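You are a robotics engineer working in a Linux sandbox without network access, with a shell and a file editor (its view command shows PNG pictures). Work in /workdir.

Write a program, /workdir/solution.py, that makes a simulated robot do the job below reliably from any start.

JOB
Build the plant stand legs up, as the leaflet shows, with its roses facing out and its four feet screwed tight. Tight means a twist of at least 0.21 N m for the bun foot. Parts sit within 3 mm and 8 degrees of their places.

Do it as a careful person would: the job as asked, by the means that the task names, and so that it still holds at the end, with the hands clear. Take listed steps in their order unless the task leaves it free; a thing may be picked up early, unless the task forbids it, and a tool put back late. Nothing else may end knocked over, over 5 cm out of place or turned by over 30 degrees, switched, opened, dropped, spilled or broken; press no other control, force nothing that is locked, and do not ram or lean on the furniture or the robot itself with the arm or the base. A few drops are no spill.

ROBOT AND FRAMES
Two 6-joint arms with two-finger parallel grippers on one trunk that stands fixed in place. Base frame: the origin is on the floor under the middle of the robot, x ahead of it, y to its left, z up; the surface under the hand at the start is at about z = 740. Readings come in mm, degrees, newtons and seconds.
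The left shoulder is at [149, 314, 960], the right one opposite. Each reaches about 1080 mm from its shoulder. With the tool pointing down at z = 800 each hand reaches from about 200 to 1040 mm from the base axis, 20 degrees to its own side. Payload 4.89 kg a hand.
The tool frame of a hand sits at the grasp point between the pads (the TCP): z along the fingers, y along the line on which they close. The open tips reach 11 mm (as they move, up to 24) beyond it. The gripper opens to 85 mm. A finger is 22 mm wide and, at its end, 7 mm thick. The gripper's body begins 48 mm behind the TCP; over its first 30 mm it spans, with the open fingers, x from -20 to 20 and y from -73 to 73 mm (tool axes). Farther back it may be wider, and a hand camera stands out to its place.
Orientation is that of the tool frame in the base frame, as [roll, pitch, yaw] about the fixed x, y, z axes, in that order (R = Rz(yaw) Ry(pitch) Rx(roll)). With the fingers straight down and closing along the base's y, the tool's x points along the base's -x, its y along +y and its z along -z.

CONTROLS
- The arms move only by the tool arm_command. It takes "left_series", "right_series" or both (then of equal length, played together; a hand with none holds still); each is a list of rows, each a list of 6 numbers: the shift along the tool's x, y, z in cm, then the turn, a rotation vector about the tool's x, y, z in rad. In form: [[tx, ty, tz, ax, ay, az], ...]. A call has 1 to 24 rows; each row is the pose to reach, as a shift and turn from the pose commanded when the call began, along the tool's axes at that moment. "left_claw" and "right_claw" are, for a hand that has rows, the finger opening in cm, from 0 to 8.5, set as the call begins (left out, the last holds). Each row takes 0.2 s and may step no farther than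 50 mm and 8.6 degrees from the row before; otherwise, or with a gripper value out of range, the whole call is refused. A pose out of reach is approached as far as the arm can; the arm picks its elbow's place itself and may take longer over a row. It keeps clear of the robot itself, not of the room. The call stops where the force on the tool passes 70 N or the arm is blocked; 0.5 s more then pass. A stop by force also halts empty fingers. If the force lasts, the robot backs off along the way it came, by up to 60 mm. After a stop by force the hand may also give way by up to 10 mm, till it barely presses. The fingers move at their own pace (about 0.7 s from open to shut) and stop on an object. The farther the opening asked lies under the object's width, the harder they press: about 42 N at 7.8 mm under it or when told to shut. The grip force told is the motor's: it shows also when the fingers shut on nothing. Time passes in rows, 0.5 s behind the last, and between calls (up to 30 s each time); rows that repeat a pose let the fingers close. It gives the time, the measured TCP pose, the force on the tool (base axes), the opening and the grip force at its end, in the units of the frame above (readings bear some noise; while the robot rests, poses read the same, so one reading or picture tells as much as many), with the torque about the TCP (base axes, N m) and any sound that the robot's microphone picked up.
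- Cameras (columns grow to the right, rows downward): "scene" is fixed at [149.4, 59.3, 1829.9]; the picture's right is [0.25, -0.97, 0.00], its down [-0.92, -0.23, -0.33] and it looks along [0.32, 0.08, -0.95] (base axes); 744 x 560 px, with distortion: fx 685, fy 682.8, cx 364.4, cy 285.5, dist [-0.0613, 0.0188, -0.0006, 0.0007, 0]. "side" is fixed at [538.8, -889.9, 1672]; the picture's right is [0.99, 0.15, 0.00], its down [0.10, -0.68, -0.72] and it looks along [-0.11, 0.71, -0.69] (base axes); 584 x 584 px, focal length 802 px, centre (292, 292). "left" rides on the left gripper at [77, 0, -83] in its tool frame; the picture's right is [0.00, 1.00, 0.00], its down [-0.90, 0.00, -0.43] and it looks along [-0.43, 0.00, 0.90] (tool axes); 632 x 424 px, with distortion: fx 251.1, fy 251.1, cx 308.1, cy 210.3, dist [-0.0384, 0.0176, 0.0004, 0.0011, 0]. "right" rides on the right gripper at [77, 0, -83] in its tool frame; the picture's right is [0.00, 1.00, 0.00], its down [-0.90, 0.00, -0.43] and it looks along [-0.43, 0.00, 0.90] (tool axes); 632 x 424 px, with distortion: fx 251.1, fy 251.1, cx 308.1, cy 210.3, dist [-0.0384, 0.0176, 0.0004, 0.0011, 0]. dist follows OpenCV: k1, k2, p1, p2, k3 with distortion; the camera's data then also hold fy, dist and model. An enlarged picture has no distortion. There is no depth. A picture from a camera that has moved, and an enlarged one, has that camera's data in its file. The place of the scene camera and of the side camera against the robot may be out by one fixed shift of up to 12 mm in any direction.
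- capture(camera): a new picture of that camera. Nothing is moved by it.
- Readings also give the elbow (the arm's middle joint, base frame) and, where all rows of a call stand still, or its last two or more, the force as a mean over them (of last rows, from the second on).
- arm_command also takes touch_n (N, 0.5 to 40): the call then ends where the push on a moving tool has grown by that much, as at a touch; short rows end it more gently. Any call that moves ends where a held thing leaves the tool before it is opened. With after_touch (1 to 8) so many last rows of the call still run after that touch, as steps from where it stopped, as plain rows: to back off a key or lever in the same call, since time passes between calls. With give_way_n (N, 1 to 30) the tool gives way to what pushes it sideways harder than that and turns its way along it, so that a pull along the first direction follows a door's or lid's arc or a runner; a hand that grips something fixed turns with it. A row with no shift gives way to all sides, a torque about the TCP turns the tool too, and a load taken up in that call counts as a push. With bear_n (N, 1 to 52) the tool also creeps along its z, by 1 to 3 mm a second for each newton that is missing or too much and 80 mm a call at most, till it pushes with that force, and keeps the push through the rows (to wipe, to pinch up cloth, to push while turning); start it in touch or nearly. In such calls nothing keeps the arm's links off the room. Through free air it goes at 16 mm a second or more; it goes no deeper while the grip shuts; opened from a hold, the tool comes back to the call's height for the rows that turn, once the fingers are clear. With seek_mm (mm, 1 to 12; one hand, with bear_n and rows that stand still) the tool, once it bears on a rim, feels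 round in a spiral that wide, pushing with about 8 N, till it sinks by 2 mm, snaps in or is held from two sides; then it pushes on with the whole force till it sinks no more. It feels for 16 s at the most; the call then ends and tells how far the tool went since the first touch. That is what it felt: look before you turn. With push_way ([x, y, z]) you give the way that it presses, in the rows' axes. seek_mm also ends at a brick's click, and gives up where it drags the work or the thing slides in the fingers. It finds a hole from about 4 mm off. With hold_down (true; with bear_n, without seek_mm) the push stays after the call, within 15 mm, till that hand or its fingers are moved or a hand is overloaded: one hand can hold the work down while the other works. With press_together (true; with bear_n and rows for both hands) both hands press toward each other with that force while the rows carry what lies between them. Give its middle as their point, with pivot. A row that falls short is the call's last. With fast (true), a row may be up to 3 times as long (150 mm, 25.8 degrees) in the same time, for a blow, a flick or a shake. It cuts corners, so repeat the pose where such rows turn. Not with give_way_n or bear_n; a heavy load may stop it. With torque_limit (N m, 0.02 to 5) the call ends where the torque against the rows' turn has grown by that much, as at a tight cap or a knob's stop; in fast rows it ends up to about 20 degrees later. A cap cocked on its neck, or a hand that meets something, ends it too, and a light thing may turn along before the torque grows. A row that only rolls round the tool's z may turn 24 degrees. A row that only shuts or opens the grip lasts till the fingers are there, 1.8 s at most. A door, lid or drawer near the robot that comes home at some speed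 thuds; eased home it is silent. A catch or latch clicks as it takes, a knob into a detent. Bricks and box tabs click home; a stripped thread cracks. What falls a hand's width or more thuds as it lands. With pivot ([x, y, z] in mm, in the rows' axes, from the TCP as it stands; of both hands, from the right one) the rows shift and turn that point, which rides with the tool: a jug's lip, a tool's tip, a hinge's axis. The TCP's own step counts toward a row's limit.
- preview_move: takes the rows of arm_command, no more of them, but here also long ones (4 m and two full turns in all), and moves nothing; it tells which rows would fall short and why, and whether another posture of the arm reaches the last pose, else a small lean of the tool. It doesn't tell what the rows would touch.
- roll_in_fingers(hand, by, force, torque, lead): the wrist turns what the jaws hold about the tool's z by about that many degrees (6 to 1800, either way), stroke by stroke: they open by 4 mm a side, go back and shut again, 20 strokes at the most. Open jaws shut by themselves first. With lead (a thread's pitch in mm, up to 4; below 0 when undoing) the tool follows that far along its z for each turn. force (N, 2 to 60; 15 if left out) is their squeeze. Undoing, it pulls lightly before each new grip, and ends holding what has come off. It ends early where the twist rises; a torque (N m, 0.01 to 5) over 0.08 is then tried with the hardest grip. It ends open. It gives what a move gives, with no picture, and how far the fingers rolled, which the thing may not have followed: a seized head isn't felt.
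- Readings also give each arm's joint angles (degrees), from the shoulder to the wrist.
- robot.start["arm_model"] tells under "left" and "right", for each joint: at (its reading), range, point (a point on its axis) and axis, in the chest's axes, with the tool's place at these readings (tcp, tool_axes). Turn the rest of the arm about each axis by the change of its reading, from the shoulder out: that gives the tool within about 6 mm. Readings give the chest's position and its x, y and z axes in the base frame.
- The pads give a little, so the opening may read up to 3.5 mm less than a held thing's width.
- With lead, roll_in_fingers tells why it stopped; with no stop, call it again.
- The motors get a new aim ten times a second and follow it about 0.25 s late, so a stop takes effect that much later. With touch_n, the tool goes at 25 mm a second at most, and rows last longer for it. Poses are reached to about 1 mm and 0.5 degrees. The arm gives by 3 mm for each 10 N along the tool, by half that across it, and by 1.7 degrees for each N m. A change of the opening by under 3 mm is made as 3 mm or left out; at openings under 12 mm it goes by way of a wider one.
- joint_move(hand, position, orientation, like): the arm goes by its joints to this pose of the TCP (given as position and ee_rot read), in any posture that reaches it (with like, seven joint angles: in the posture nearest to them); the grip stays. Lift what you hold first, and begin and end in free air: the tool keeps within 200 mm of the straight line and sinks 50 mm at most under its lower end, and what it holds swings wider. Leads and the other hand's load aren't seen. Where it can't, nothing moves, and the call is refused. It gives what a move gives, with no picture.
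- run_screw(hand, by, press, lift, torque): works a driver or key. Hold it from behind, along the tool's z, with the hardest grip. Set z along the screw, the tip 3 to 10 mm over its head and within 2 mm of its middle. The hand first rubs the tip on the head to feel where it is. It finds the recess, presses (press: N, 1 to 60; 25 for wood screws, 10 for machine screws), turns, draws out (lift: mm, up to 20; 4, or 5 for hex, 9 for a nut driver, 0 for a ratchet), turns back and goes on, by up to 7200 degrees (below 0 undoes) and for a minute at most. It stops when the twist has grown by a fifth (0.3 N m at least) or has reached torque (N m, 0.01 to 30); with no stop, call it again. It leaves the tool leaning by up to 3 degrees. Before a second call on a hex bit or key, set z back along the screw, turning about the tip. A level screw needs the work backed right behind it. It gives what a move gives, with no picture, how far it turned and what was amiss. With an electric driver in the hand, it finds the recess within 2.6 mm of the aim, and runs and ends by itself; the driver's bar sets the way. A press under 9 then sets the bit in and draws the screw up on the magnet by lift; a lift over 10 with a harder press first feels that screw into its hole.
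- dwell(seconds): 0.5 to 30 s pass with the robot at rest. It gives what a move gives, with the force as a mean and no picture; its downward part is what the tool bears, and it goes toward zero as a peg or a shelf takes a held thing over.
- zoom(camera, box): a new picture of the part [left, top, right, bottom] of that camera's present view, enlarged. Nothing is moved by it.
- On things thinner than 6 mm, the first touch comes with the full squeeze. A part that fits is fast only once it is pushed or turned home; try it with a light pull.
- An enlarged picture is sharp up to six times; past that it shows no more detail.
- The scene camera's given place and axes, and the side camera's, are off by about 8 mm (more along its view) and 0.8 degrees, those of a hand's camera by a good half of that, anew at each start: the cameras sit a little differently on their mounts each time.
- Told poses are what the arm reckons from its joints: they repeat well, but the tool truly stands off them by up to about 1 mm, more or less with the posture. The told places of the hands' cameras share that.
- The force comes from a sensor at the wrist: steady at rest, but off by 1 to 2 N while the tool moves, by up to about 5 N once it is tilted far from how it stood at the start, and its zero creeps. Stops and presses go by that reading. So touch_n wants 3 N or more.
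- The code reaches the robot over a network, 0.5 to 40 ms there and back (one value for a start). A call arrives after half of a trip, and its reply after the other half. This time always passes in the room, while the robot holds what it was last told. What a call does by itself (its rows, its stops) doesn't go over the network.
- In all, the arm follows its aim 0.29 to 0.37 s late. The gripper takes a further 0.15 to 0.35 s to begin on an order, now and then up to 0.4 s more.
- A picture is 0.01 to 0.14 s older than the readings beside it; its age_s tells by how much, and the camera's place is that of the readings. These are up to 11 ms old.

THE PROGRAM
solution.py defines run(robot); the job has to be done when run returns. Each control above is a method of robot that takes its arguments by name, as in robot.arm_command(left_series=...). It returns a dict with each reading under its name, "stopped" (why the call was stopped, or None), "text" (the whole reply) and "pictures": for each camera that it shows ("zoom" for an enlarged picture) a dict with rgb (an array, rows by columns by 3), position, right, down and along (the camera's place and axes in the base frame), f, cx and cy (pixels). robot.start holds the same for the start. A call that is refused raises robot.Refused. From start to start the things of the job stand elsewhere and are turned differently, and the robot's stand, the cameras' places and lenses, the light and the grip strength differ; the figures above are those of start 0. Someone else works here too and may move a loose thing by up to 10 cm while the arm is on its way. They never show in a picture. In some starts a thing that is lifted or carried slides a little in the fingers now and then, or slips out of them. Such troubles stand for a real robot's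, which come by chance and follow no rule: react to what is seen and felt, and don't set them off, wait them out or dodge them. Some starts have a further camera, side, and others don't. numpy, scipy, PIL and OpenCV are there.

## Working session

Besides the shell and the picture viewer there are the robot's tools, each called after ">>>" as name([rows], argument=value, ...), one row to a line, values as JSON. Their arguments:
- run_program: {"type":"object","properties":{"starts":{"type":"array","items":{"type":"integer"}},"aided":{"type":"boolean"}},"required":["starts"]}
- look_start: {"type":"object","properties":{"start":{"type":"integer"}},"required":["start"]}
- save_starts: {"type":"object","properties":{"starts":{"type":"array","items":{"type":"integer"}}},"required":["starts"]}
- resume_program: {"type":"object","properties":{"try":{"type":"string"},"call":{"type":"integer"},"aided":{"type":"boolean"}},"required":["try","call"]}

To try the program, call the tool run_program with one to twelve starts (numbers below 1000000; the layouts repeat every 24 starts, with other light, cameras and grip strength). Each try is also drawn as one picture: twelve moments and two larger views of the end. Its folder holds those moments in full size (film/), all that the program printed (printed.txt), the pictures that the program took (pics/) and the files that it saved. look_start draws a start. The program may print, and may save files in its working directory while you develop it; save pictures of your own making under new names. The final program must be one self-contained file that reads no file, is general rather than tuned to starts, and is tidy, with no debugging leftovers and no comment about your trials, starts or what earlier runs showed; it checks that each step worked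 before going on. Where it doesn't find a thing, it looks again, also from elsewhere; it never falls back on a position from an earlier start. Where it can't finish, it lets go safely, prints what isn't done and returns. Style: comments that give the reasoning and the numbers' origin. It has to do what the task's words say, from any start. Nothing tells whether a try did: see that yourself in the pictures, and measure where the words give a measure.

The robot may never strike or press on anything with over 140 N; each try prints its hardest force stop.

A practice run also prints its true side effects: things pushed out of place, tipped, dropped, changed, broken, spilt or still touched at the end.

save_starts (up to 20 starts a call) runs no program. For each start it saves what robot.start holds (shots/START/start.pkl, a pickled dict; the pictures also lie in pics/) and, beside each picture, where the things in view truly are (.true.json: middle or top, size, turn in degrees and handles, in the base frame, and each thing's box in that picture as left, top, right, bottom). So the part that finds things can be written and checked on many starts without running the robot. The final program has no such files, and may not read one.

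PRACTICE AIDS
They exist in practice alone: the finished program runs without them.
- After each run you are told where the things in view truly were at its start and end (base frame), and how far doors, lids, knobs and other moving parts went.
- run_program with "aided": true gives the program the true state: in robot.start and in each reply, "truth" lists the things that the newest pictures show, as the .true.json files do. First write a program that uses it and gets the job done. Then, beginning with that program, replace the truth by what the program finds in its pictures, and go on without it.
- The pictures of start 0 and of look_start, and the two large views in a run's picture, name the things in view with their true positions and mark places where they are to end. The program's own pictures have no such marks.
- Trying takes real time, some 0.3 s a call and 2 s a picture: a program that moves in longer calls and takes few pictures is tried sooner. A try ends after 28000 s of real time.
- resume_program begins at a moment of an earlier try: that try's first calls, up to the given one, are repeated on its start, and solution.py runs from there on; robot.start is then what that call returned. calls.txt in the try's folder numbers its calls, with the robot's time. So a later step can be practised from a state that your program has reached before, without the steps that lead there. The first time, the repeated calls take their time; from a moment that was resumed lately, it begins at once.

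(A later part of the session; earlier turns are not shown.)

View /workdir/pics/m.png

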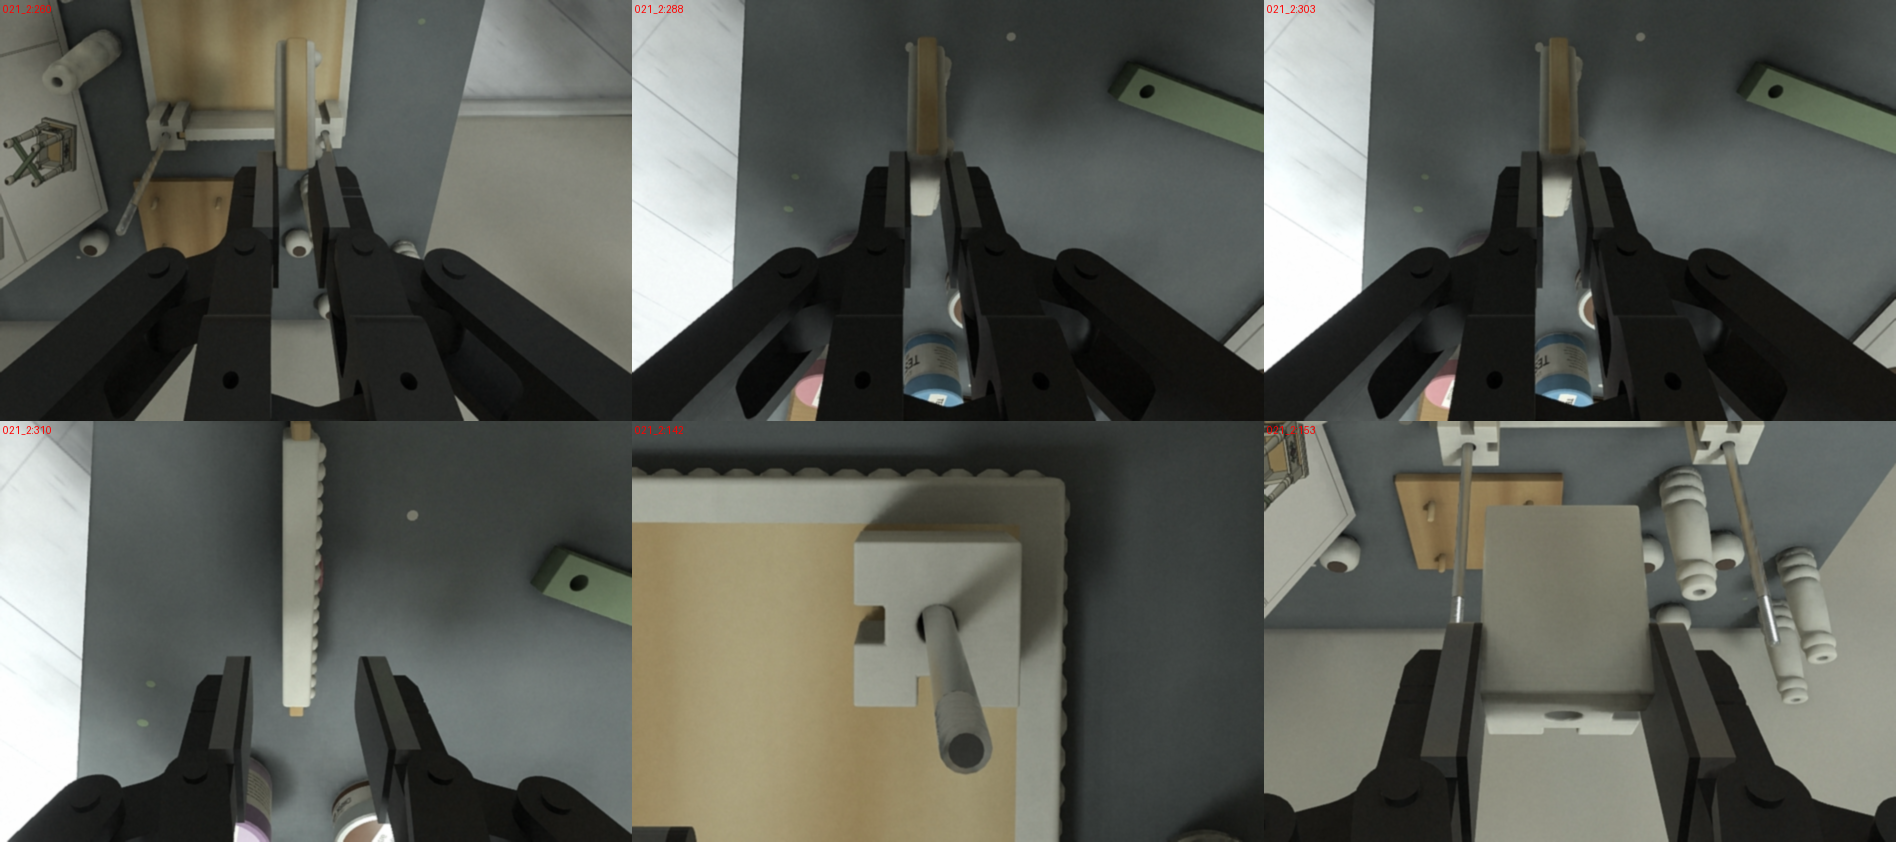

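```bash
cd /workdir; wc -l src/*; cat src/00_head.py src/10_geom.py src/20_shapes.py src/25_parts.py
```

```text
    16 src/00_head.py
    69 src/10_geom.py
   145 src/20_shapes.py
    68 src/25_parts.py
   268 src/30_vision.py
   217 src/40_arm.py
   154 src/50_rig.py
    91 src/60_bench.py
   324 src/65_survey.py
   107 src/70_site.py
   227 src/75_plan.py
   178 src/80_crew.py
    99 src/85_work.py
   225 src/90_build.py
  2188 total
"""Builds the plant stand legs up, in the leaflet's order.

The scene camera finds the bench and the loose parts; a hand camera then fits each part's edges
just before it is gripped, again in the fingers, and together with the stand just before it goes on.
Lengths are in mm, angles in degrees, forces in N. Poses are 4 x 4 matrices in the base frame.
"""
import copy
import functools
import itertools

import cv2
import numpy as np
from scipy.spatial.transform import Rotation

cv2.setNumThreads(1)


# ---------------------------------------------------------------- poses

def shift(x=0.0, y=0.0, z=0.0):
    T = np.eye(4)
    T[:3, 3] = x, y, z
    return T


def turn(axis, degrees):
    i, j = {"x": (1, 2), "y": (2, 0), "z": (0, 1)}[axis]
    c, s = np.cos(np.radians(degrees)), np.sin(np.radians(degrees))
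    T = np.eye(4)
    T[i, i], T[i, j], T[j, i], T[j, j] = c, -s, s, c
    return T


def inverse(T):
    U = np.eye(4)
    U[:3, :3] = T[:3, :3].T
    U[:3, 3] = -T[:3, :3].T @ T[:3, 3]
    return U


def apply(T, points):
    return np.asarray(points, float) @ T[:3, :3].T + T[:3, 3]


def from_twist(twist):
    """Pose from a shift and a rotation vector in radians."""
    T = shift(*twist[:3])
    T[:3, :3] = Rotation.from_rotvec(twist[3:]).as_matrix()
    return T


def to_twist(T):
    return np.r_[T[:3, 3], Rotation.from_matrix(T[:3, :3]).as_rotvec()]


def apart(A, B):
    """Distance and angle between two poses."""
    twist = to_twist(inverse(A) @ B)
    return norm(twist[:3]), np.degrees(norm(twist[3:]))


def blend(A, B, share):
    return A @ from_twist(share * to_twist(inverse(A) @ B))


def heading(vector):
    return np.degrees(np.arctan2(vector[1], vector[0]))


def wrap(degrees, period=360.0):
    return (degrees + period / 2) % period - period / 2


def norm(vectors):
    return np.sqrt(np.sum(np.square(vectors), -1))


def unit(vectors):
    return vectors / np.maximum(norm(vectors), 1e-9)[..., None]


def hand_pose(point, side, lean=0.0):
    """Fingers down at a point, the camera on the heading `side`, the hand leaning toward the camera."""
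    return shift(*point) @ turn("z", side) @ turn("y", lean) @ turn("x", 180)


# ---------------------------------------------------------------- shapes

UP = np.array([0.0, 0.0, 1.0])


def box(x0, x1, y0, y1, z0, z1):
    return np.array([[x0, y0, z0], [x1, y1, z1]], float)


def corners(bounds):
    return np.array(list(itertools.product(*np.transpose(bounds))))


def line_marks(a, b, facing, step):
    """Points, tangents and the surface's normal along a line drawn on a surface."""
    a, b = np.array(a, float), np.array(b, float)
    n = max(4, int(norm(b - a) / step))
    points = a + np.outer((np.arange(n) + 0.5) / n, b - a)
    return np.c_[points, np.tile(unit(b - a), (n, 1)), np.tile(facing, (n, 1))]


def ring_marks(x, y, z, radius, facing, n=20):
    t = np.arange(n) * 2 * np.pi / n
    c, s, o = np.cos(t), np.sin(t), np.zeros(n)
    return np.c_[x + radius * c, y + radius * s, o + z, -s, c, o, o, o, o + facing]


class Shape:
    """A union of boxes and of solids turned about z, with the lines that a camera sees on it.

    A turned solid is (x, y, profile), the profile a list of (z, radius) from the bottom up.
    `hidden` boxes block the view and the way, but their edges are too vague to be fitted.
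    """

    def __init__(self, boxes=(), turned=(), marks=(), hidden=(), step=3.0, bevel=0.5):
        self.boxes = np.array(list(boxes) + list(hidden)).reshape(-1, 2, 3)
        self.turned = [(np.array([x, y]), np.array(profile, float)) for x, y, profile in turned]
        self.marks = np.vstack(list(marks) + [np.zeros((0, 9))])
        self.bevel = bevel
        # Points whose convex hulls make up the shape.
        self.pieces = [corners(b) for b in self.boxes]
        self.pieces += [np.vstack([ring_marks(*xy, z, r, 1, 12)[:, :3] for z, r in profile]) for xy, profile in self.turned]
        self.hull = np.vstack(self.pieces)
        self.bounds = np.array([self.hull.min(0), self.hull.max(0)])
        self.middle = self.bounds.mean(0)
        self.radius = norm(self.bounds[1] - self.middle)
        self.creases = self._find_creases(boxes, step)
        self.flanks, self.rims, self.grooves = self._find_flanks(step), self._find_rims(step, 1), self._find_rims(step, -1)

    def distance(self, points):
        """Signed distance of points from the shape; measured radially on the turned solids."""
        out = np.full(points.shape[:-1], 1e6)
        for low, high in self.boxes:
            d = np.maximum(low - points, points - high)
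            out = np.minimum(out, norm(np.maximum(d, 0)) + np.minimum(d.max(-1), 0))
        for xy, profile in self.turned:
            z = points[..., 2]
            dr = norm(points[..., :2] - xy) - np.interp(z, *profile.T)
            dz = np.maximum(profile[0, 0] - z, z - profile[-1, 0])
            out = np.minimum(out, np.hypot(np.maximum(dr, 0), np.maximum(dz, 0)) + np.minimum(np.maximum(dr, dz), 0))
        return out

    def skin(self, step):
        """Points spread over the surface."""
        points = []
        for low, high in self.boxes:
            ticks = [np.linspace(a, b, int(np.ceil((b - a) / step)) + 1) for a, b in zip(low, high)]
            points.append(np.stack(np.meshgrid(*ticks), -1).reshape(-1, 3))
        for xy, profile in self.turned:
            for z in np.linspace(profile[0, 0], profile[-1, 0], int(np.ptp(profile[:, 0]) / step) + 2):
                r = np.interp(z, *profile.T)
                points.append(ring_marks(*xy, z, r, 1, int(2 * np.pi * r / step) + 3)[:, :3])
        points = np.vstack(points)
        return points[self.distance(points) > -0.5]

    def _find_creases(self, boxes, step):
        """Points on the boxes' edges that are outer edges of the union: point, tangent, both normals."""
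        rows = [np.zeros((0, 12))]
        for b, axis, i, j in itertools.product(boxes, range(3), (0, 1), (0, 1)):
            u, v = (axis + 1) % 3, (axis + 2) % 3
            ends = np.zeros((2, 3))
            ends[:, axis], ends[:, u], ends[:, v] = b[:, axis] + [0.7, -0.7], b[i, u], b[j, v]
            n1, n2 = np.eye(3)[u] * (2 * i - 1), np.eye(3)[v] * (2 * j - 1)
            line = line_marks(*ends, n1, step)
            free = [self.distance(line[:, :3] + 0.2 * (s * n1 + t * n2)) > 0 for s, t in ((1, 1), (1, -1), (-1, 1))]
            rows.append(np.c_[line, np.tile(n2, (len(line), 1))][np.all(free, 0)])
        rows = np.vstack(rows)
        return rows[np.sort(np.unique(np.round(rows[:, :3] / (0.3 * step)), axis=0, return_index=True)[1])]

    def _find_flanks(self, step):
        """Points along the turned profiles: axis x and y, z, radius, and the normal's r and z parts."""
        rows = [np.zeros((0, 6))]
        for xy, profile in self.turned:
            for a, b in zip(profile[:-1], profile[1:]):
                n = max(1, int(norm(b - a) / step))
                dz, dr = unit(b - a)
                points = a + np.outer((np.arange(n) + 0.5) / n, b - a)
                rows.append(np.c_[np.tile(xy, (n, 1)), points, np.tile([dz, -dr], (n, 1))])
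        return np.vstack(rows)

    def _find_rims(self, step, sign):
        """Points round the outer (sign 1) or inner (-1) corners of the turned profiles: point, tangent, both normals."""
        rows = [np.zeros((0, 12))]
        for xy, profile in self.turned:
            slopes = unit(np.diff(np.vstack([[profile[0, 0], 0], profile, [profile[-1, 0], 0]]), axis=0))
            for (z, r), below, above in zip(profile, slopes, slopes[1:]):
                if sign * (below[1] - above[1]) > 0:
                    ring = ring_marks(*xy, z, r, 1, int(2 * np.pi * r / step) + 6)
                    radial = np.cross(ring[:, 3:6], UP)
                    rows.append(np.c_[ring[:, :6], *(dz * radial - dr * UP for dz, dr in (below, above))])
        return np.vstack(rows)

    def lines(self, eye):
        """Points and tangents of the creases, outlines and marks that face an eye (in the shape's frame)."""
        marks = self.marks[np.sum(unit(eye - self.marks[:, :3]) * self.marks[:, 6:], 1) > 0.15]
        p, tangent, n1, n2 = np.split(self.creases, 4, 1)
        ray = unit(eye - p)
        f1, f2 = np.sum(ray * n1, 1, keepdims=True), np.sum(ray * n2, 1, keepdims=True)
        # A rounded edge shows at its middle when both faces are seen, else where the ray grazes it.
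        out = np.where(f1 * f2 > 0, unit(n1 + n2), unit(np.abs(f2) * n1 + np.abs(f1) * n2))
        seen = np.maximum(f1, f2)[:, 0] > 0.05
        found = [marks[:, :6], np.c_[p + self.bevel * (out - n1 - n2), tangent][seen]]
        p, tangent, n1, n2 = np.split(self.grooves, 4, 1)
        found.append(self.grooves[np.minimum(np.sum((eye - p) * n1, 1), np.sum((eye - p) * n2, 1)) > 0, :6])
        # On a turned solid the outline runs where the surface turns away from the eye.
        p, tangent, n1, n2 = np.split(self.rims, 4, 1)
        outline = [self.rims[np.sum((eye - p) * n1, 1) * np.sum((eye - p) * n2, 1) < 0, :6]]
        xy, z, r, nr, nz = self.flanks[:, :2], *self.flanks[:, 2:].T
        offset = eye[:2] - xy
        cos = (nr * r - nz * (eye[2] - z)) / np.maximum(nr * norm(offset), 1e-9)
        for sign in (1, -1):
            t = np.arctan2(offset[:, 1], offset[:, 0]) + sign * np.arccos(np.clip(cos, -1, 1))
            radial = np.c_[np.cos(t), np.sin(t)]
            p = np.c_[xy + r[:, None] * radial, z]
            outline.append(np.c_[p, unit(np.cross(np.c_[nr[:, None] * radial, nz], eye - p))][np.abs(cos) < 1])
        outline = np.vstack(outline)
        if not len(self.boxes):
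            # A bead hardly shows against the same part's paint behind it.
            beyond = outline[:, None, :3] + unit(outline[:, None, :3] - eye) * np.arange(4, 90, 4.0)[:, None]
            outline = outline[self.distance(beyond).min(1) > -0.4]
        found.append(outline)
        found = np.vstack(found)
        return found[:, :3], found[:, 3:]


# ---------------------------------------------------------------- the kit
# Sizes were measured in calibrated hand-camera pictures. Each frame has its origin in the middle of
# the underside, as the part stands in the finished piece.

ROD_PITCH = 72.0        # the rods stand this far from the top's middle, along both of its sides
BOARD, ROD_TIP = 16.0, 175.0
BLOCK_HEIGHT, APRON_HEIGHT, LEG_HEIGHT, RAIL_HEIGHT, FOOT_HEIGHT = 40.0, 39.0, 95.0, 12.0, 27.0
RAIL_HOLE = ROD_PITCH * 2 ** 0.5
CORNERS = [(-1, -1), (1, -1), (1, 1), (-1, 1)]

STAND = Shape(
    boxes=[box(-100, 100, -100, 100, 0, BOARD)],
    turned=[(ROD_PITCH * x, ROD_PITCH * y, [(BOARD, 3), (ROD_TIP - 1, 3), (ROD_TIP, 2)]) for x, y in CORNERS],
    marks=[line_marks((90 * a[0], 90 * a[1], BOARD), (90 * b[0], 90 * b[1], BOARD), UP, 4)
           for a, b in zip(CORNERS, CORNERS[1:] + CORNERS[:1])]
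    + [ring_marks(ROD_PITCH * x, ROD_PITCH * y, ROD_TIP, 2, 1, 10) for x, y in CORNERS],
    step=7, bevel=1.5)

TIPS = Shape(
    turned=[(ROD_PITCH * x, ROD_PITCH * y, [(ROD_TIP - 40, 3), (ROD_TIP - 1, 3), (ROD_TIP, 2)]) for x, y in CORNERS],
    marks=[ring_marks(ROD_PITCH * x, ROD_PITCH * y, ROD_TIP, 2, 1, 12) for x, y in CORNERS], step=1.5)

# The slots, 7.2 wide and 6 deep, open toward +x and +y.
BLOCK = Shape(
    boxes=[box(-16, 10, -16, 10, 0, 40), box(10, 16, -16, -3.6, 0, 40),
           box(-16, -3.6, 10, 16, 0, 40), box(3.6, 16, 3.6, 16, 0, 40)],
    marks=[ring_marks(0, 0, BLOCK_HEIGHT, 3.8, 1), ring_marks(0, 0, 0, 3.8, -1)], step=2)
SLOT_RIMS = Shape(hidden=BLOCK.boxes, marks=[
    line_marks((*a[::order], BLOCK_HEIGHT), (*b[::order], BLOCK_HEIGHT), UP, 0.8) for order in (1, -1)
    for a, b in (((10, -3), (10, 3)), ((11, -3.6), (15, -3.6)), ((11, 3.6), (15, 3.6)))])

# The rose and two rows of beads stand out on the side toward -y, where they blur the long edges.
APRON = Shape(
    boxes=[box(-55, 55, -6, 6, 0, APRON_HEIGHT), box(-60, 60, -3.1, 3.1, 0, APRON_HEIGHT)],
    hidden=[box(-53, 53, -8, -5, 0, 7), box(-53, 53, -8, -5, 32, APRON_HEIGHT), box(-30, 30, -10, -5, 11, 28)],
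    marks=[line_marks((x, -2.5, z), (x, 2.5, z), facing * UP, 1) for x in (-54.5, 54.5) for z, facing in ((APRON_HEIGHT, 1), (0, -1))],
    step=2.5, bevel=0.8)
APRON_BODY = Shape(hidden=APRON.boxes[:1])

LEG = Shape(
    turned=[(0, 0, [(0, 13.6), (1.3, 15), (5.5, 15), (7, 14), (9, 15), (11.8, 15.4), (14.6, 15), (17.3, 13.8), (20, 15),
                    (23, 15.4), (26, 14.8), (29, 13), (36, 14.3), (55, 13.3), (74, 11.7), (77, 10.8), (79.5, 12.4),
                    (82, 12.9), (84.5, 12.4), (87, 11), (93.7, 11), (95, 9.8)])],
    marks=[ring_marks(0, 0, LEG_HEIGHT, 3.9, 1), ring_marks(0, 0, 0, 3.9, -1)])

# The notch, half as deep as the rail, is on top.
RAIL = Shape(
    boxes=[box(-114, -10.3, -10, 10, 0, 12), box(10.3, 114, -10, 10, 0, 12), box(-10.3, 10.3, -10, 10, 0, 5.8)],
    marks=[ring_marks(side * RAIL_HOLE, 0, z, 3.8, facing)
           for side in (1, -1) for z, facing in ((RAIL_HEIGHT, 1), (0, -1))], step=4)

# The ring on top is the rim of the brown felt pad.
FOOT = Shape(
    turned=[(0, 0, [(0, 9.8), (3, 12.5), (8, 15.7), (17.5, 16.1), (21, 15.2), (24, 13.1), (26.5, 9.4)])],
    marks=[ring_marks(0, 0, 26.5, 8.1, 1, 30), ring_marks(0, 0, 0, 3.5, -1)], step=2.5)

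# The two holders that the kit comes on: a board with pegs for legs, a rack with stops for aprons.
PEG_BOARD = Shape(boxes=[box(-60, 60, -60, 60, 0, 9)], step=5,
                  hidden=[box(-3, 3, -3, 3, 9, 31) + [36 * x, 36 * y, 0] for x, y in CORNERS])
RACK = Shape(boxes=[box(-128.2, 128.2, -40, 40, 0, 6)], step=5,
             hidden=[box(-3, 3, -5, 5, 6, 16) + [x + 13 * side, 34 * y, 0] for x in (-105, -35, 35, 105) for side, y in CORNERS])

# An A3 sheet on a board; its frame has x along the lower edge and y up the sheet. It leans 30 degrees back.
LEAFLET = Shape(boxes=[box(-210.5, 210.5, 0, 301, -3, 0)], step=8)
LEAFLET_SLOPE = 60.0
EASEL = Shape(hidden=[box(-210.5, 210.5, 0, 301, -170, 0)])
```

```bash
cd /workdir; cat src/30_vision.py src/40_arm.py
```

```text
# ---------------------------------------------------------------- pictures and edge fitting

class View:
    """A picture with its camera. `mounts` holds each camera's measured offset from its told place."""

    def __init__(self, camera, picture, mounts):
        self.camera, self.mounts = camera, mounts
        self.rgb = cv2.GaussianBlur(picture["rgb"].astype(np.float32), (0, 0), 0.8)
        self.open = picture.get("open", np.ones(self.rgb.shape[:2], np.uint8))
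        self.focal = np.array([picture["f"], picture.get("fy", picture["f"])])
        # Picture coordinates count from the first pixel's corner, array indices from its middle.
        self.centre = np.array([picture["cx"], picture["cy"]]) - 0.5
        self.lens = picture.get("dist")
        self.told = shift(*picture["position"])
        axes = np.c_[picture["right"], picture["down"], picture["along"]]
        self.told[:3, :3] = Rotation.from_matrix(axes).as_matrix()
        self.slack = np.eye(4)

    @property
    def pose(self):
        return self.told @ self.mounts[self.camera] @ self.slack

    @property
    def eye(self):
        return self.pose[:3, 3]

    def project(self, points):
        q = apply(inverse(self.pose), points)
        xy = q[..., :2] / np.maximum(q[..., 2:], 1.0)
        if self.lens is not None:
            k1, k2, p1, p2, k3 = self.lens
            x, y = np.clip(xy[..., 0], -3, 3), np.clip(xy[..., 1], -3, 3)
            r = x * x + y * y
            gain = 1 + r * (k1 + r * (k2 + r * k3))
            xy = np.stack([x * gain + 2 * p1 * x * y + p2 * (r + 2 * x * x),
                           y * gain + p1 * (r + 2 * y * y) + 2 * p2 * x * y], -1)
        return xy * self.focal + self.centre

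    def shows(self, points, border=3):
        uv = self.project(points)
        return np.all((uv >= border) & (uv < np.array(self.rgb.shape[1::-1]) - 1 - border), -1)

    def clear(self, points):
        """Which points are in the picture and not behind the robot."""
        uv = np.clip(np.rint(self.project(points)), 0, np.array(self.open.shape[::-1]) - 1).astype(int)
        return self.shows(points) & (self.open[uv[..., 1], uv[..., 0]] > 0)

    def cover(self, points):
        """Mark the outline round these points as hidden by the robot."""
        points = points[apply(inverse(self.pose), points)[:, 2] > 10]
        if len(points) > 2:
            cv2.fillConvexPoly(self.open, cv2.convexHull(np.rint(self.project(points)).astype(np.int32)), 0)

    def cover_fingers(self, opening, margin):
        """For a hand's camera: mark its own fingers, and nothing else, as in the way."""
        self.open[:] = 1
        for b in finger_boxes(opening):
            self.cover(apply(self.tool, corners(b + [[-margin], [margin]])))

    def colours(self, points):
        """Colours at a two-dimensional array of points."""
        uv = self.project(points).astype(np.float32)
        return cv2.remap(self.rgb, uv[..., 0], uv[..., 1], cv2.INTER_LINEAR, borderMode=cv2.BORDER_REPLICATE)

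    def pixel(self, points):
        """Size of a pixel at these points."""
        return apply(inverse(self.pose), points)[..., 2] / self.focal[0]


def in_sight(eye, points, solids):
    """Which points no solid (shape, pose, margin) hides from the eye."""
    rays, depth = unit(eye - points), norm(eye - points)
    free = np.ones(len(points), bool)
    for shape, T, margin in solids:
        offset = apply(T, shape.middle) - points
        along = np.sum(offset * rays, 1)
        reach = shape.radius + max(margin, 0)
        near = free & (norm(offset - along[:, None] * rays) < reach) & (along > -reach)
        if not near.any():
            continue
        # March from where each ray enters the shape's bounding box, in strides that cannot skip a rod.
        U = inverse(T)
        p, d = apply(U, points[near]), rays[near] @ U[:3, :3].T
        grown = shape.bounds + max(margin, 0) * np.array([[-1], [1]])
        t = (grown[:, None] - p) / np.where(np.abs(d) < 1e-9, 1e-9, d)
        first, last = np.maximum(t.min(0).max(1), 0), np.minimum(t.max(0).min(1), depth[near] - 15)
        cut = last > first
        if cut.any():
            first, last = first[cut, None], last[cut, None]
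            steps = first + (last - first) * np.linspace(0, 1, int((last - first).max() / 3) + 4)
            blocked = shape.distance(p[cut, None] + steps[..., None] * d[cut, None]).min(1) < margin
            free[np.flatnonzero(near)[cut][blocked]] = False
    return free


class Edges:
    """The lines of a shape that a view should show, and the picture's contrast across each of them."""

    def __init__(self, view, shape, T, reach, others=()):
        points, tangents = shape.lines(apply(inverse(T), view.eye))
        points, tangents = apply(T, points), tangents @ T[:3, :3].T
        keep = view.clear(points)
        keep[keep] = in_sight(view.eye, points[keep], [(shape, T, -0.35), *others])
        across = np.cross(tangents, unit(view.eye - points))
        keep &= norm(across) > 0.25
        self.points, self.across, tangents = points[keep], unit(across[keep]), tangents[keep]
        self.pixel = view.pixel(self.points)
        if len(self.points) < 8:
            self.points, self.across, self.pixel = self.points[:0], self.across[:0], self.pixel[:0]
            self.offsets, self.contrast = np.linspace(-1, 1, 5), np.zeros((0, 5))
            return
        pixel = np.median(self.pixel)
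        reach = max(reach, 3 * pixel)
        stride = max(pixel / 2, reach / 40)
        self.offsets = np.arange(-int(reach / stride) - 2, int(reach / stride) + 3) * stride
        # Contrast is taken over about two pixels, and averaged along the line against the grain.
        gap = max(1, int(round(pixel / stride)))
        samples = self.points[:, None] + self.offsets[:, None] * self.across[:, None]
        slide = tangents[:, None] * min(1.5 * pixel, 0.7)
        colour = sum(view.colours(samples + k * slide) for k in (-1, 0, 1)) / 3
        self.contrast = np.zeros(samples.shape[:2])
        self.contrast[:, gap:-gap] = norm(colour[:, 2 * gap:] - colour[:, :-2 * gap]) / np.sqrt(3)

    def nearest(self, spread):
        """Offset of the likeliest edge at each point, and how clear it is (0 where there is none)."""
        c = self.contrast
        peak = np.zeros(c.shape, bool)
        # Under 5 grey levels a step is no more than the cameras' grain.
        peak[:, 1:-1] = (c[:, 1:-1] >= c[:, :-2]) & (c[:, 1:-1] > c[:, 2:]) & (c[:, 1:-1] > 5) & (c[:, :-2] * c[:, 2:] > 0)
        spread = np.maximum(spread, 1.2 * self.pixel)[:, None]
        merit = peak * np.sqrt(c) * np.exp(-0.5 * (self.offsets / spread) ** 2)
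        rows, k = np.arange(len(c)), np.clip(merit.argmax(1), 1, c.shape[1] - 2)
        low, mid, high = c[rows, k - 1], c[rows, k], c[rows, k + 1]
        fine = np.clip((low - high) / np.minimum(2 * (low - 2 * mid + high), -1e-6), -0.5, 0.5)
        offset = self.offsets[k] + fine * (self.offsets[1] - self.offsets[0])
        return offset, (merit[rows, k] > 0.02) * np.minimum(mid / 20, 1)

    def slopes(self, frame):
        """How far each edge moves across itself for a twist of the shape in that frame."""
        U = inverse(frame)
        across = self.across @ U[:3, :3].T
        return np.c_[across, np.cross(apply(U, self.points), across)]

    def equations(self, spread):
        """Offsets and their weights; edges far beyond the spread are taken for something else's."""
        offset, clear = self.nearest(spread)
        noise = np.hypot(0.12, 0.3 * self.pixel)
        return offset, clear / noise ** 2 / (1 + (offset / np.maximum(0.6 * spread, noise)) ** 2) ** 2

    def matches(self):
        """How well the picture shows each point's line where it should be, from 0 to 1."""
        offset, clear = self.nearest(0.4)
        return (np.abs(offset) < np.maximum(0.55, 0.8 * self.pixel)) * np.sqrt(clear)

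    def support(self):
        return float(np.mean(self.matches())) if len(self.points) else 0.0

    def proof(self, frame, directions):
        """The support, with each point counted by how much it tells about these directions of a twist.

        A long edge says nothing about a slide along it, and must not outvote the short ones across.
        """
        slopes = self.slopes(frame)[:, directions]
        leverage = np.sum(slopes @ np.linalg.inv(slopes.T @ slopes + 0.05 * np.eye(len(directions))) * slopes, 1)
        return float(self.matches() @ leverage) / max(leverage.sum(), 2)


def spreads(mm, degrees):
    return np.maximum(np.r_[mm, np.radians(degrees)], 1e-6)


def fit(views, shape, T, freedom, reach, others=(), frame=None):
    """Move a shape from pose T onto its edges in the views; gives the pose and its support.

    `freedom` says how far it may have shifted and turned, along the axes of `frame` (by default the
    base's axes at the shape's middle); `reach` is how far from T its edges are looked for.
    """
    frame = shift(*apply(T, shape.middle)) if frame is None else frame
    twist = np.zeros(6)

    def moved():
        return frame @ from_twist(twist) @ inverse(frame) @ T

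    if reach > 2:
        twist = _best_jump([Edges(v, shape, T, 1.6 * reach, others) for v in views], frame, freedom, reach)
    for spread in [s for s in (4.0, 3.0, 2.2) if s < reach / 3] + [1.5, 1.0, 0.6, 0.4, 0.3]:
        normal, pull = np.diag(freedom ** -2), -twist / freedom ** 2
        for view in views:
            edges = Edges(view, shape, moved(), 2.5 * spread, others)
            offset, weight = edges.equations(spread)
            slopes = edges.slopes(shift(*frame[:3, :3] @ twist[:3]) @ frame)
            # Neighbouring points err alike, so a view counts as some 30 separate readings.
            weight = weight * min(1, 30 / max(len(weight), 1))
            normal += slopes.T @ (slopes * weight[:, None])
            pull += slopes.T @ (offset * weight)
        twist = twist + np.linalg.solve(normal, pull)
    edges = [Edges(v, shape, moved(), 1.2, others) for v in views]
    count = sum(len(e.points) for e in edges)
    return moved(), sum(e.support() * len(e.points) for e in edges) / max(count, 20)


def _best_jump(edge_sets, frame, freedom, reach):
    """Try a grid of twists over the three freest directions; gives the one that meets most edges."""
    edge_sets = [e for e in edge_sets if len(e.points)]
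    if not edge_sets:
        return np.zeros(6)
    slopes = [e.slopes(frame) for e in edge_sets]
    lever = np.maximum(np.percentile(np.abs(np.vstack(slopes)), 90, 0), 1e-3)
    span = np.minimum(2.5 * freedom * lever, reach)
    axes = [np.zeros(1)] * 6
    for k in np.argsort(-span)[:3]:
        n = min(int(span[k] / 0.7), 8)
        axes[k] = np.linspace(-1, 1, 2 * n + 1) * (n > 0) * span[k] / lever[k]
    twists = np.stack(np.meshgrid(*axes, indexing="ij"), -1).reshape(-1, 6)
    merit = np.zeros(len(twists))
    for edges, slope in zip(edge_sets, slopes):
        stride = edges.offsets[1] - edges.offsets[0]
        strength = np.sqrt(np.clip(edges.contrast - 4, 0, 40)).astype(np.float32)
        width = 2 * int(max(0.35, reach / 20) / stride) + 1
        strength = cv2.dilate(strength, np.ones((1, width), np.uint8))
        rows = np.arange(0, len(slope), 1 + len(slope) // 250)
        at = np.rint((twists @ slope[rows].T - edges.offsets[0]) / stride).astype(int)
        merit += strength[rows, np.clip(at, 0, strength.shape[1] - 1)].mean(1) * len(slope)
    return twists[np.argmax(merit * (1 - 0.01 * np.sum((twists / freedom) ** 2, 1)))]


def adjust_mounts(views, things, mounts, doubts, table):
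    """Refine the cameras' mounts, the things' places and the table's height together; gives that height.

    `things` are (shape, pose) lists that are changed in place; `doubts` maps each camera to be
    refined to how far off its mount may be.
    """
    cameras = list(doubts)
    first_view = 6 * len(cameras)
    first_thing = first_view + 6 * len(views)
    # The arm stands off its told pose by up to 1 mm, which differs from view to view.
    view_doubts = [spreads([0.3] * 3, [0.03] * 3) if v.camera in HANDS else np.full(6, 1e-6) for v in views]
    doubt = np.concatenate([doubts[c] for c in cameras] + view_doubts + [[20, 20, 0.2]] * len(things) + [[1.0]])
    total = np.zeros(len(doubt))
    total[first_view:first_thing] = np.concatenate([to_twist(view.slack) for view in views])
    for spread in (2.0, 1.2, 0.7, 0.4, 0.3):
        normal, pull = np.diag(doubt ** -2), -total / doubt ** 2
        for (i, view), (j, (shape, T)) in itertools.product(enumerate(views), enumerate(things)):
            others = [(s, U, 0.5) for k, (s, U) in enumerate(things) if k != j]
            edges = Edges(view, shape, T, 2.5 * spread, others)
            offset, weight = edges.equations(spread)
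            slopes = np.zeros((len(offset), len(doubt)))
            own = edges.slopes(shift(*T[:3, 3]))
            slopes[:, first_thing + 3 * j:first_thing + 3 * j + 3], slopes[:, -1] = own[:, [0, 1, 5]], own[:, 2]
            slopes[:, first_view + 6 * i:first_view + 6 * i + 6] = -edges.slopes(view.pose)
            if view.camera in cameras:
                k = 6 * cameras.index(view.camera)
                slopes[:, k:k + 6] = -edges.slopes(view.pose)
            normal += slopes.T @ (slopes * weight[:, None]) / 5
            pull += slopes.T @ (offset * weight) / 5
        step = np.linalg.solve(normal, pull)
        total += step
        for k, camera in enumerate(cameras):
            mounts[camera] = mounts[camera] @ from_twist(step[6 * k:6 * k + 6])
        for i, view in enumerate(views):
            view.slack = view.slack @ from_twist(step[first_view + 6 * i:first_view + 6 * i + 6])
        for j, thing in enumerate(things):
            x, y, yaw = step[first_thing + 3 * j:first_thing + 3 * j + 3]
            at = thing[1][:3, 3]
            thing[1] = shift(*(at + [x, y, step[-1]])) @ turn("z", np.degrees(yaw)) @ shift(*-at) @ thing[1]
    return table + total[-1]


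# ---------------------------------------------------------------- the arms and their room

HANDS = ("left", "right")
# The beam that carries the arms, and the mast behind it.
TRUNK = Shape(hidden=[box(-140, 165, -555, 555, 700, 800), box(-100, -40, -30, 30, 800, 2000)])


def tip_reach(opening):
    """How far the fingertips lie beyond the TCP: each finger swings on a 57 mm link."""
    return np.sqrt(57.0 ** 2 - (opening / 2 - 5) ** 2) - 32.3


def finger_boxes(opening):
    """Both fingers with their links, and the palm, in the tool frame; measured with the other hand's camera."""
    h, tip = opening / 2, tip_reach(opening)
    elbow = 64.5 + 0.13 * opening
    finger = [box(-11, 11, h, h + 7.5, tip - 38, tip), box(-9, 9, h, h + 14, tip - 45, tip - 6.5),
              box(-15, 15, h + 2, h + 34, tip - 62, tip - 44), box(-19.5, 19.5, 5, h + 12, -90, tip - 52),
              box(-15, 15, h + 15, (h + 34 + elbow) / 2, -80, tip - 58), box(-15, 15, 40, elbow, -98, tip - 76)]
    return finger + [np.sort(b * [1, -1, 1], 0) for b in finger] + [box(-20, 20, -42, 42, -105, -56), box(-3, 3, -42, 42, -56, -48)]


@functools.cache
def hand_skin(opening):
    """Points over the whole hand: fingers, wrist coupling, its plug, and the camera on its stalk."""
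    palm, plug = box(-20, 20, -42, 42, -56, -48), box(-57, -33, -18, 18, -126, -84)
    camera = [box(36, 53, -6, 6, -130, -112), box(53, 70, -6, 6, -122, -104), box(64, 102, -13, 13, -120, -84)]
    return Shape(hidden=finger_boxes(opening) + [palm, plug] + camera, turned=[(0, 0, [(-165, 38), (-101, 38)])]).skin(6)


class Arm:
    """A six-joint arm whose right one mirrors the left; lengths come from the robot's own arm model."""

    def __init__(self, hand, start):
        model = start["arm_model"][hand]
        self.mirror = np.array([1.0, 1.0 if hand == "left" else -1.0, 1.0])
        points = np.array(model["point"]) * self.mirror
        self.base = points[0] + np.array(start["chest position"]) * self.mirror
        sideways = np.array(model["axis"][1]) * self.mirror
        sideways *= -np.sign(sideways @ (points[1] - points[0]))
        self.offsets = (points - points[0]) @ sideways
        flat = points - np.outer(self.offsets, sideways)
        self.upper, self.fore = norm(flat[3] - flat[1]), norm(flat[4] - flat[3])
        self.wrist = abs((points[6] - points[5]) @ (np.array(model["axis"][5]) * self.mirror))
        self.tool = abs((np.array(model["tcp"]) - model["point"][5]) @ np.array(model["axis"][6]))
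        # Stay off the joints' ends, the stretched elbow and the wrist's two singular angles.
        self.limits = np.delete(np.array(model["range"]), 2, 0) + [6, -6]
        self.limits[2, 0], self.limits[4] = 16, (25, 155)

    def solve(self, T):
        """Joint angles (elbow up) for a tool pose, or None."""
        x, z, tcp = T[:3, 0] * self.mirror, T[:3, 2] * self.mirror, T[:3, 3] * self.mirror
        centre = tcp - self.tool * z - self.base
        radius = np.hypot(*centre[:2])
        if radius < 1.4 * abs(self.offsets[5]):
            return None
        swing = np.arctan2(centre[1], centre[0]) - np.arcsin(self.offsets[5] / radius)
        ahead, side = np.array([np.cos(swing), np.sin(swing), 0]), np.array([-np.sin(swing), np.cos(swing), 0])
        pitch = np.arctan2(-z @ ahead, -z[2])
        link = np.cos(pitch) * ahead - [0, 0, np.sin(pitch)]
        end = centre - self.wrist * link
        r, h = end @ ahead, end[2]
        cos = (r * r + h * h - self.upper ** 2 - self.fore ** 2) / (2 * self.upper * self.fore)
        if abs(cos) > 1:
            return None
        bend = np.arccos(cos)
        lift = np.arctan2(r, h) - np.arctan2(self.fore * np.sin(bend), self.upper + self.fore * cos)
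        roll = np.arctan2(np.cross(link, x) @ z, -link @ x)
        q = np.degrees([-swing, lift, bend, lift + bend - pitch, np.arccos(np.clip(-z @ side, -1, 1)), roll])
        return q if np.all((q >= self.limits[:, 0]) & (q <= self.limits[:, 1])) else None

    def place(self, Q):
        """Tool poses for rows of joint angles, and balls (x, y, z, radius) that cover the links."""
        swing, lift, bend, dip, fold, roll = np.radians(np.atleast_2d(Q)).T[:, :, None]
        up = np.array([0, 0, 1.0])
        ahead = np.cos(swing) * [1, 0, 0] - np.sin(swing) * [0, 1, 0]
        side = np.cross(up, ahead)
        elbow = self.base + self.upper * (np.sin(lift) * ahead + np.cos(lift) * up)
        end = elbow + self.fore * (np.sin(lift + bend) * ahead + np.cos(lift + bend) * up)
        pitch = lift + bend - dip
        link = np.cos(pitch) * ahead - np.sin(pitch) * up
        z = -np.sin(fold) * (np.sin(pitch) * ahead + np.cos(pitch) * up) - np.cos(fold) * side
        x = -np.cos(roll) * link + np.sin(roll) * np.cross(z, link)
        knee = end + self.offsets[5] * side
        centre = knee + self.wrist * link
        tcp = centre + self.tool * z
        outer, inner = self.offsets[1] * side, self.offsets[3] * side
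        base = self.base + 0 * side
        # Tubes and joint housings from the shoulder out, the radii 6 mm up for the model's error; then the hand.
        links = [(base - 130 * up, base + 15 * up, 66, 3), (base, base + 1.15 * outer, 66, 3),
                 (base + outer, elbow + outer, 56, 12), (elbow + 1.15 * outer, elbow + inner, 64, 4),
                 (elbow + inner, end + inner, 46, 12), (end + inner + 25 * side, knee, 46, 7),
                 (knee - 25 * link, centre, 46, 6), (centre - 25 * z, centre + 80 * z, 44, 6),
                 (tcp - 130 * z, tcp - 20 * z, 62, 3), (tcp - 100 * z + 83 * x, tcp - 115 * z + 55 * x, 25, 2)]
        balls = []
        for a, b, radius, n in links:
            middles = (a[:, None] + np.linspace(0, 1, n)[:, None] * (b - a)[:, None]) * self.mirror
            balls.append(np.concatenate([middles, np.full(middles.shape[:2] + (1,), radius)], 2))
        T = np.tile(np.eye(4), (len(x), 1, 1))
        T[:, :3, 0], T[:, :3, 2], T[:, :3, 3] = x * self.mirror, z * self.mirror, tcp * self.mirror
        T[:, :3, 1] = np.cross(T[:, :3, 2], T[:, :3, 0])
        return T, np.concatenate(balls, 1)


# Slices of the balls that Arm.place gives.
INNER_LINKS, MOVING_LINKS, HAND_BALLS = slice(0, 32), slice(6, 53), slice(53, 58)


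def ball_gap(a, b):
    """Least gap between two sets of balls, for each row of the first."""
    return (norm(a[:, :, None, :3] - b[..., None, :, :3]) - a[:, :, None, 3] - b[..., None, :, 3]).min((1, 2))


class Room:
    """What one arm has to keep clear of: solids (shape, pose, margin) and the other arm's balls."""

    def __init__(self, arm, solids, other_arm):
        self.arm, self.other_arm = arm, other_arm
        self.solids = [(shape, inverse(T), margin) for shape, T, margin in solids]

    def gaps(self, Q, skin, enough=25.0):
        """The gap left beyond each obstacle's margin, up to `enough`, for each row of joint angles."""
        T, balls = self.arm.place(Q)
        links = balls[:, MOVING_LINKS]
        gaps = np.full((len(self.solids) + 2, len(T)), enough)
        gaps[-1] = ball_gap(balls[:, 6:], self.other_arm) - 30
        gaps[-2] = ball_gap(balls[:, HAND_BALLS], balls[:, INNER_LINKS])
        middle = skin.mean(0)
        spread = norm(skin - middle).max()
        middles = T[:, :3, :3] @ middle + T[:, :3, 3]
        for gap, (shape, U, margin) in zip(gaps, self.solids):
            for points, radii, rows in self._near(shape, U, margin + enough, T, skin, middles, spread, links):
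                np.minimum.at(gap, rows, shape.distance(points) - radii - margin)
        return np.minimum(gaps.T, enough)

    @staticmethod
    def _near(shape, U, reach, T, skin, middles, spread, links):
        """The points of hand and links that come near a solid, in its frame, with radii and rows."""
        def outside(points):
            return np.maximum(shape.bounds[0] - points, points - shape.bounds[1]).max(-1)

        points = apply(U, links[..., :3])
        near = outside(points) < links[..., 3] + reach
        if near.any():
            yield points[near], links[..., 3][near], np.nonzero(near)[0]
        rows = np.flatnonzero(outside(apply(U, middles)) < spread + reach)
        if len(rows):
            local = U @ T[rows]
            points = skin @ local[:, :3, :3].transpose(0, 2, 1) + local[:, None, :3, 3]
            near = outside(points) < reach
            yield points[near], 0.0, rows[np.nonzero(near)[0]]

    def gap_along(self, poses, skin, enough=8.0):
        """Least gap at these tool poses; far below zero where the arm cannot take one of them."""
        Q = [self.arm.solve(T) for T in poses]
        if any(q is None for q in Q):
            return -1000.0
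        return self.gaps(np.array(Q), skin, enough).min()

    def is_free(self, a, b, skin, margin):
        """Whether the straight way between two sets of joint angles keeps the margin."""
        n = int(np.abs(b - a) @ [12, 12, 9, 5, 4, 2] / 12) + 2
        Q = np.linspace(a, b, n)
        return all(np.all(self.gaps(Q[k::4], skin, 13.0) >= margin) for k in (2, 0, 1, 3) if k < n)

    def route(self, start, goal, skin, thorough=True):
        """Joint angles to pass through from start to goal, or None."""
        ends = np.array([start, goal])
        # Keep 12 mm in hand; where an end of the way is nearer to an obstacle, come no nearer than that.
        margin = np.minimum(12.0, self.gaps(ends, skin).min(0) - 0.5)
        if self.is_free(start, goal, skin, margin):
            return [start, goal]
        # Next simplest is up, across and down; near full stretch the arm has to draw in as it rises.
        tools = self.arm.place(ends)[0]
        inward = unit((self.arm.base * self.arm.mirror - tools[:, :3, 3]) * [1, 1, 0])
        for rise, draw in itertools.product((0, 40, 80, 130, 190), (0, 70, 160)):
            top = tools[:, 2, 3].max() + rise
            raised = [self.arm.solve(shift(*draw * d + [0, 0, top - T[2, 3]]) @ T) for T, d in zip(tools, inward)]
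            if all(q is not None for q in raised):
                way = [start, *raised, goal]
                if all(self.is_free(a, b, skin, margin) for a, b in zip(way, way[1:])):
                    return self._shorten(way, skin, margin)
        way = self._grow_trees(start, goal, skin, margin) if thorough else None
        return way and self._shorten(way, skin, margin)

    def _shorten(self, way, skin, margin):
        short, at = [way[0]], 0
        while at < len(way) - 1:
            at = next(k for k in range(len(way) - 1, at, -1) if k == at + 1 or self.is_free(way[at], way[k], skin, margin))
            short.append(way[at])
        return short

    def _grow_trees(self, start, goal, skin, margin):
        """Random trees from both ends, over postures in which the fingers still point downward."""
        random = np.random.default_rng(0)
        trees = [[[start]], [[goal]]]
        low, high = np.minimum(start, goal), np.maximum(start, goal)
        slack = np.array([30, 35, 40, 50, 30, 60])
        low, high = np.maximum(low - slack, self.arm.limits[:, 0]), np.minimum(high + slack, self.arm.limits[:, 1])
        for k in range(600):
            aim = random.uniform(low, high)
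            if abs(aim[1] + aim[2] - aim[3]) > 60:
                continue
            reached = []
            for tree, stride in ((trees[k % 2], 25), (trees[1 - k % 2], 400)):
                branch = min(tree, key=lambda b: norm(b[-1] - aim))
                aim = branch[-1] + (aim - branch[-1]) * min(1, stride / norm(aim - branch[-1]))
                if not self.is_free(branch[-1], aim, skin, margin):
                    break
                tree.append(branch + [aim])
                reached.append(tree[-1])
            if len(reached) == 2:
                first, second = reached[::-1] if k % 2 else reached
                return first + second[-2::-1]
        return None
```

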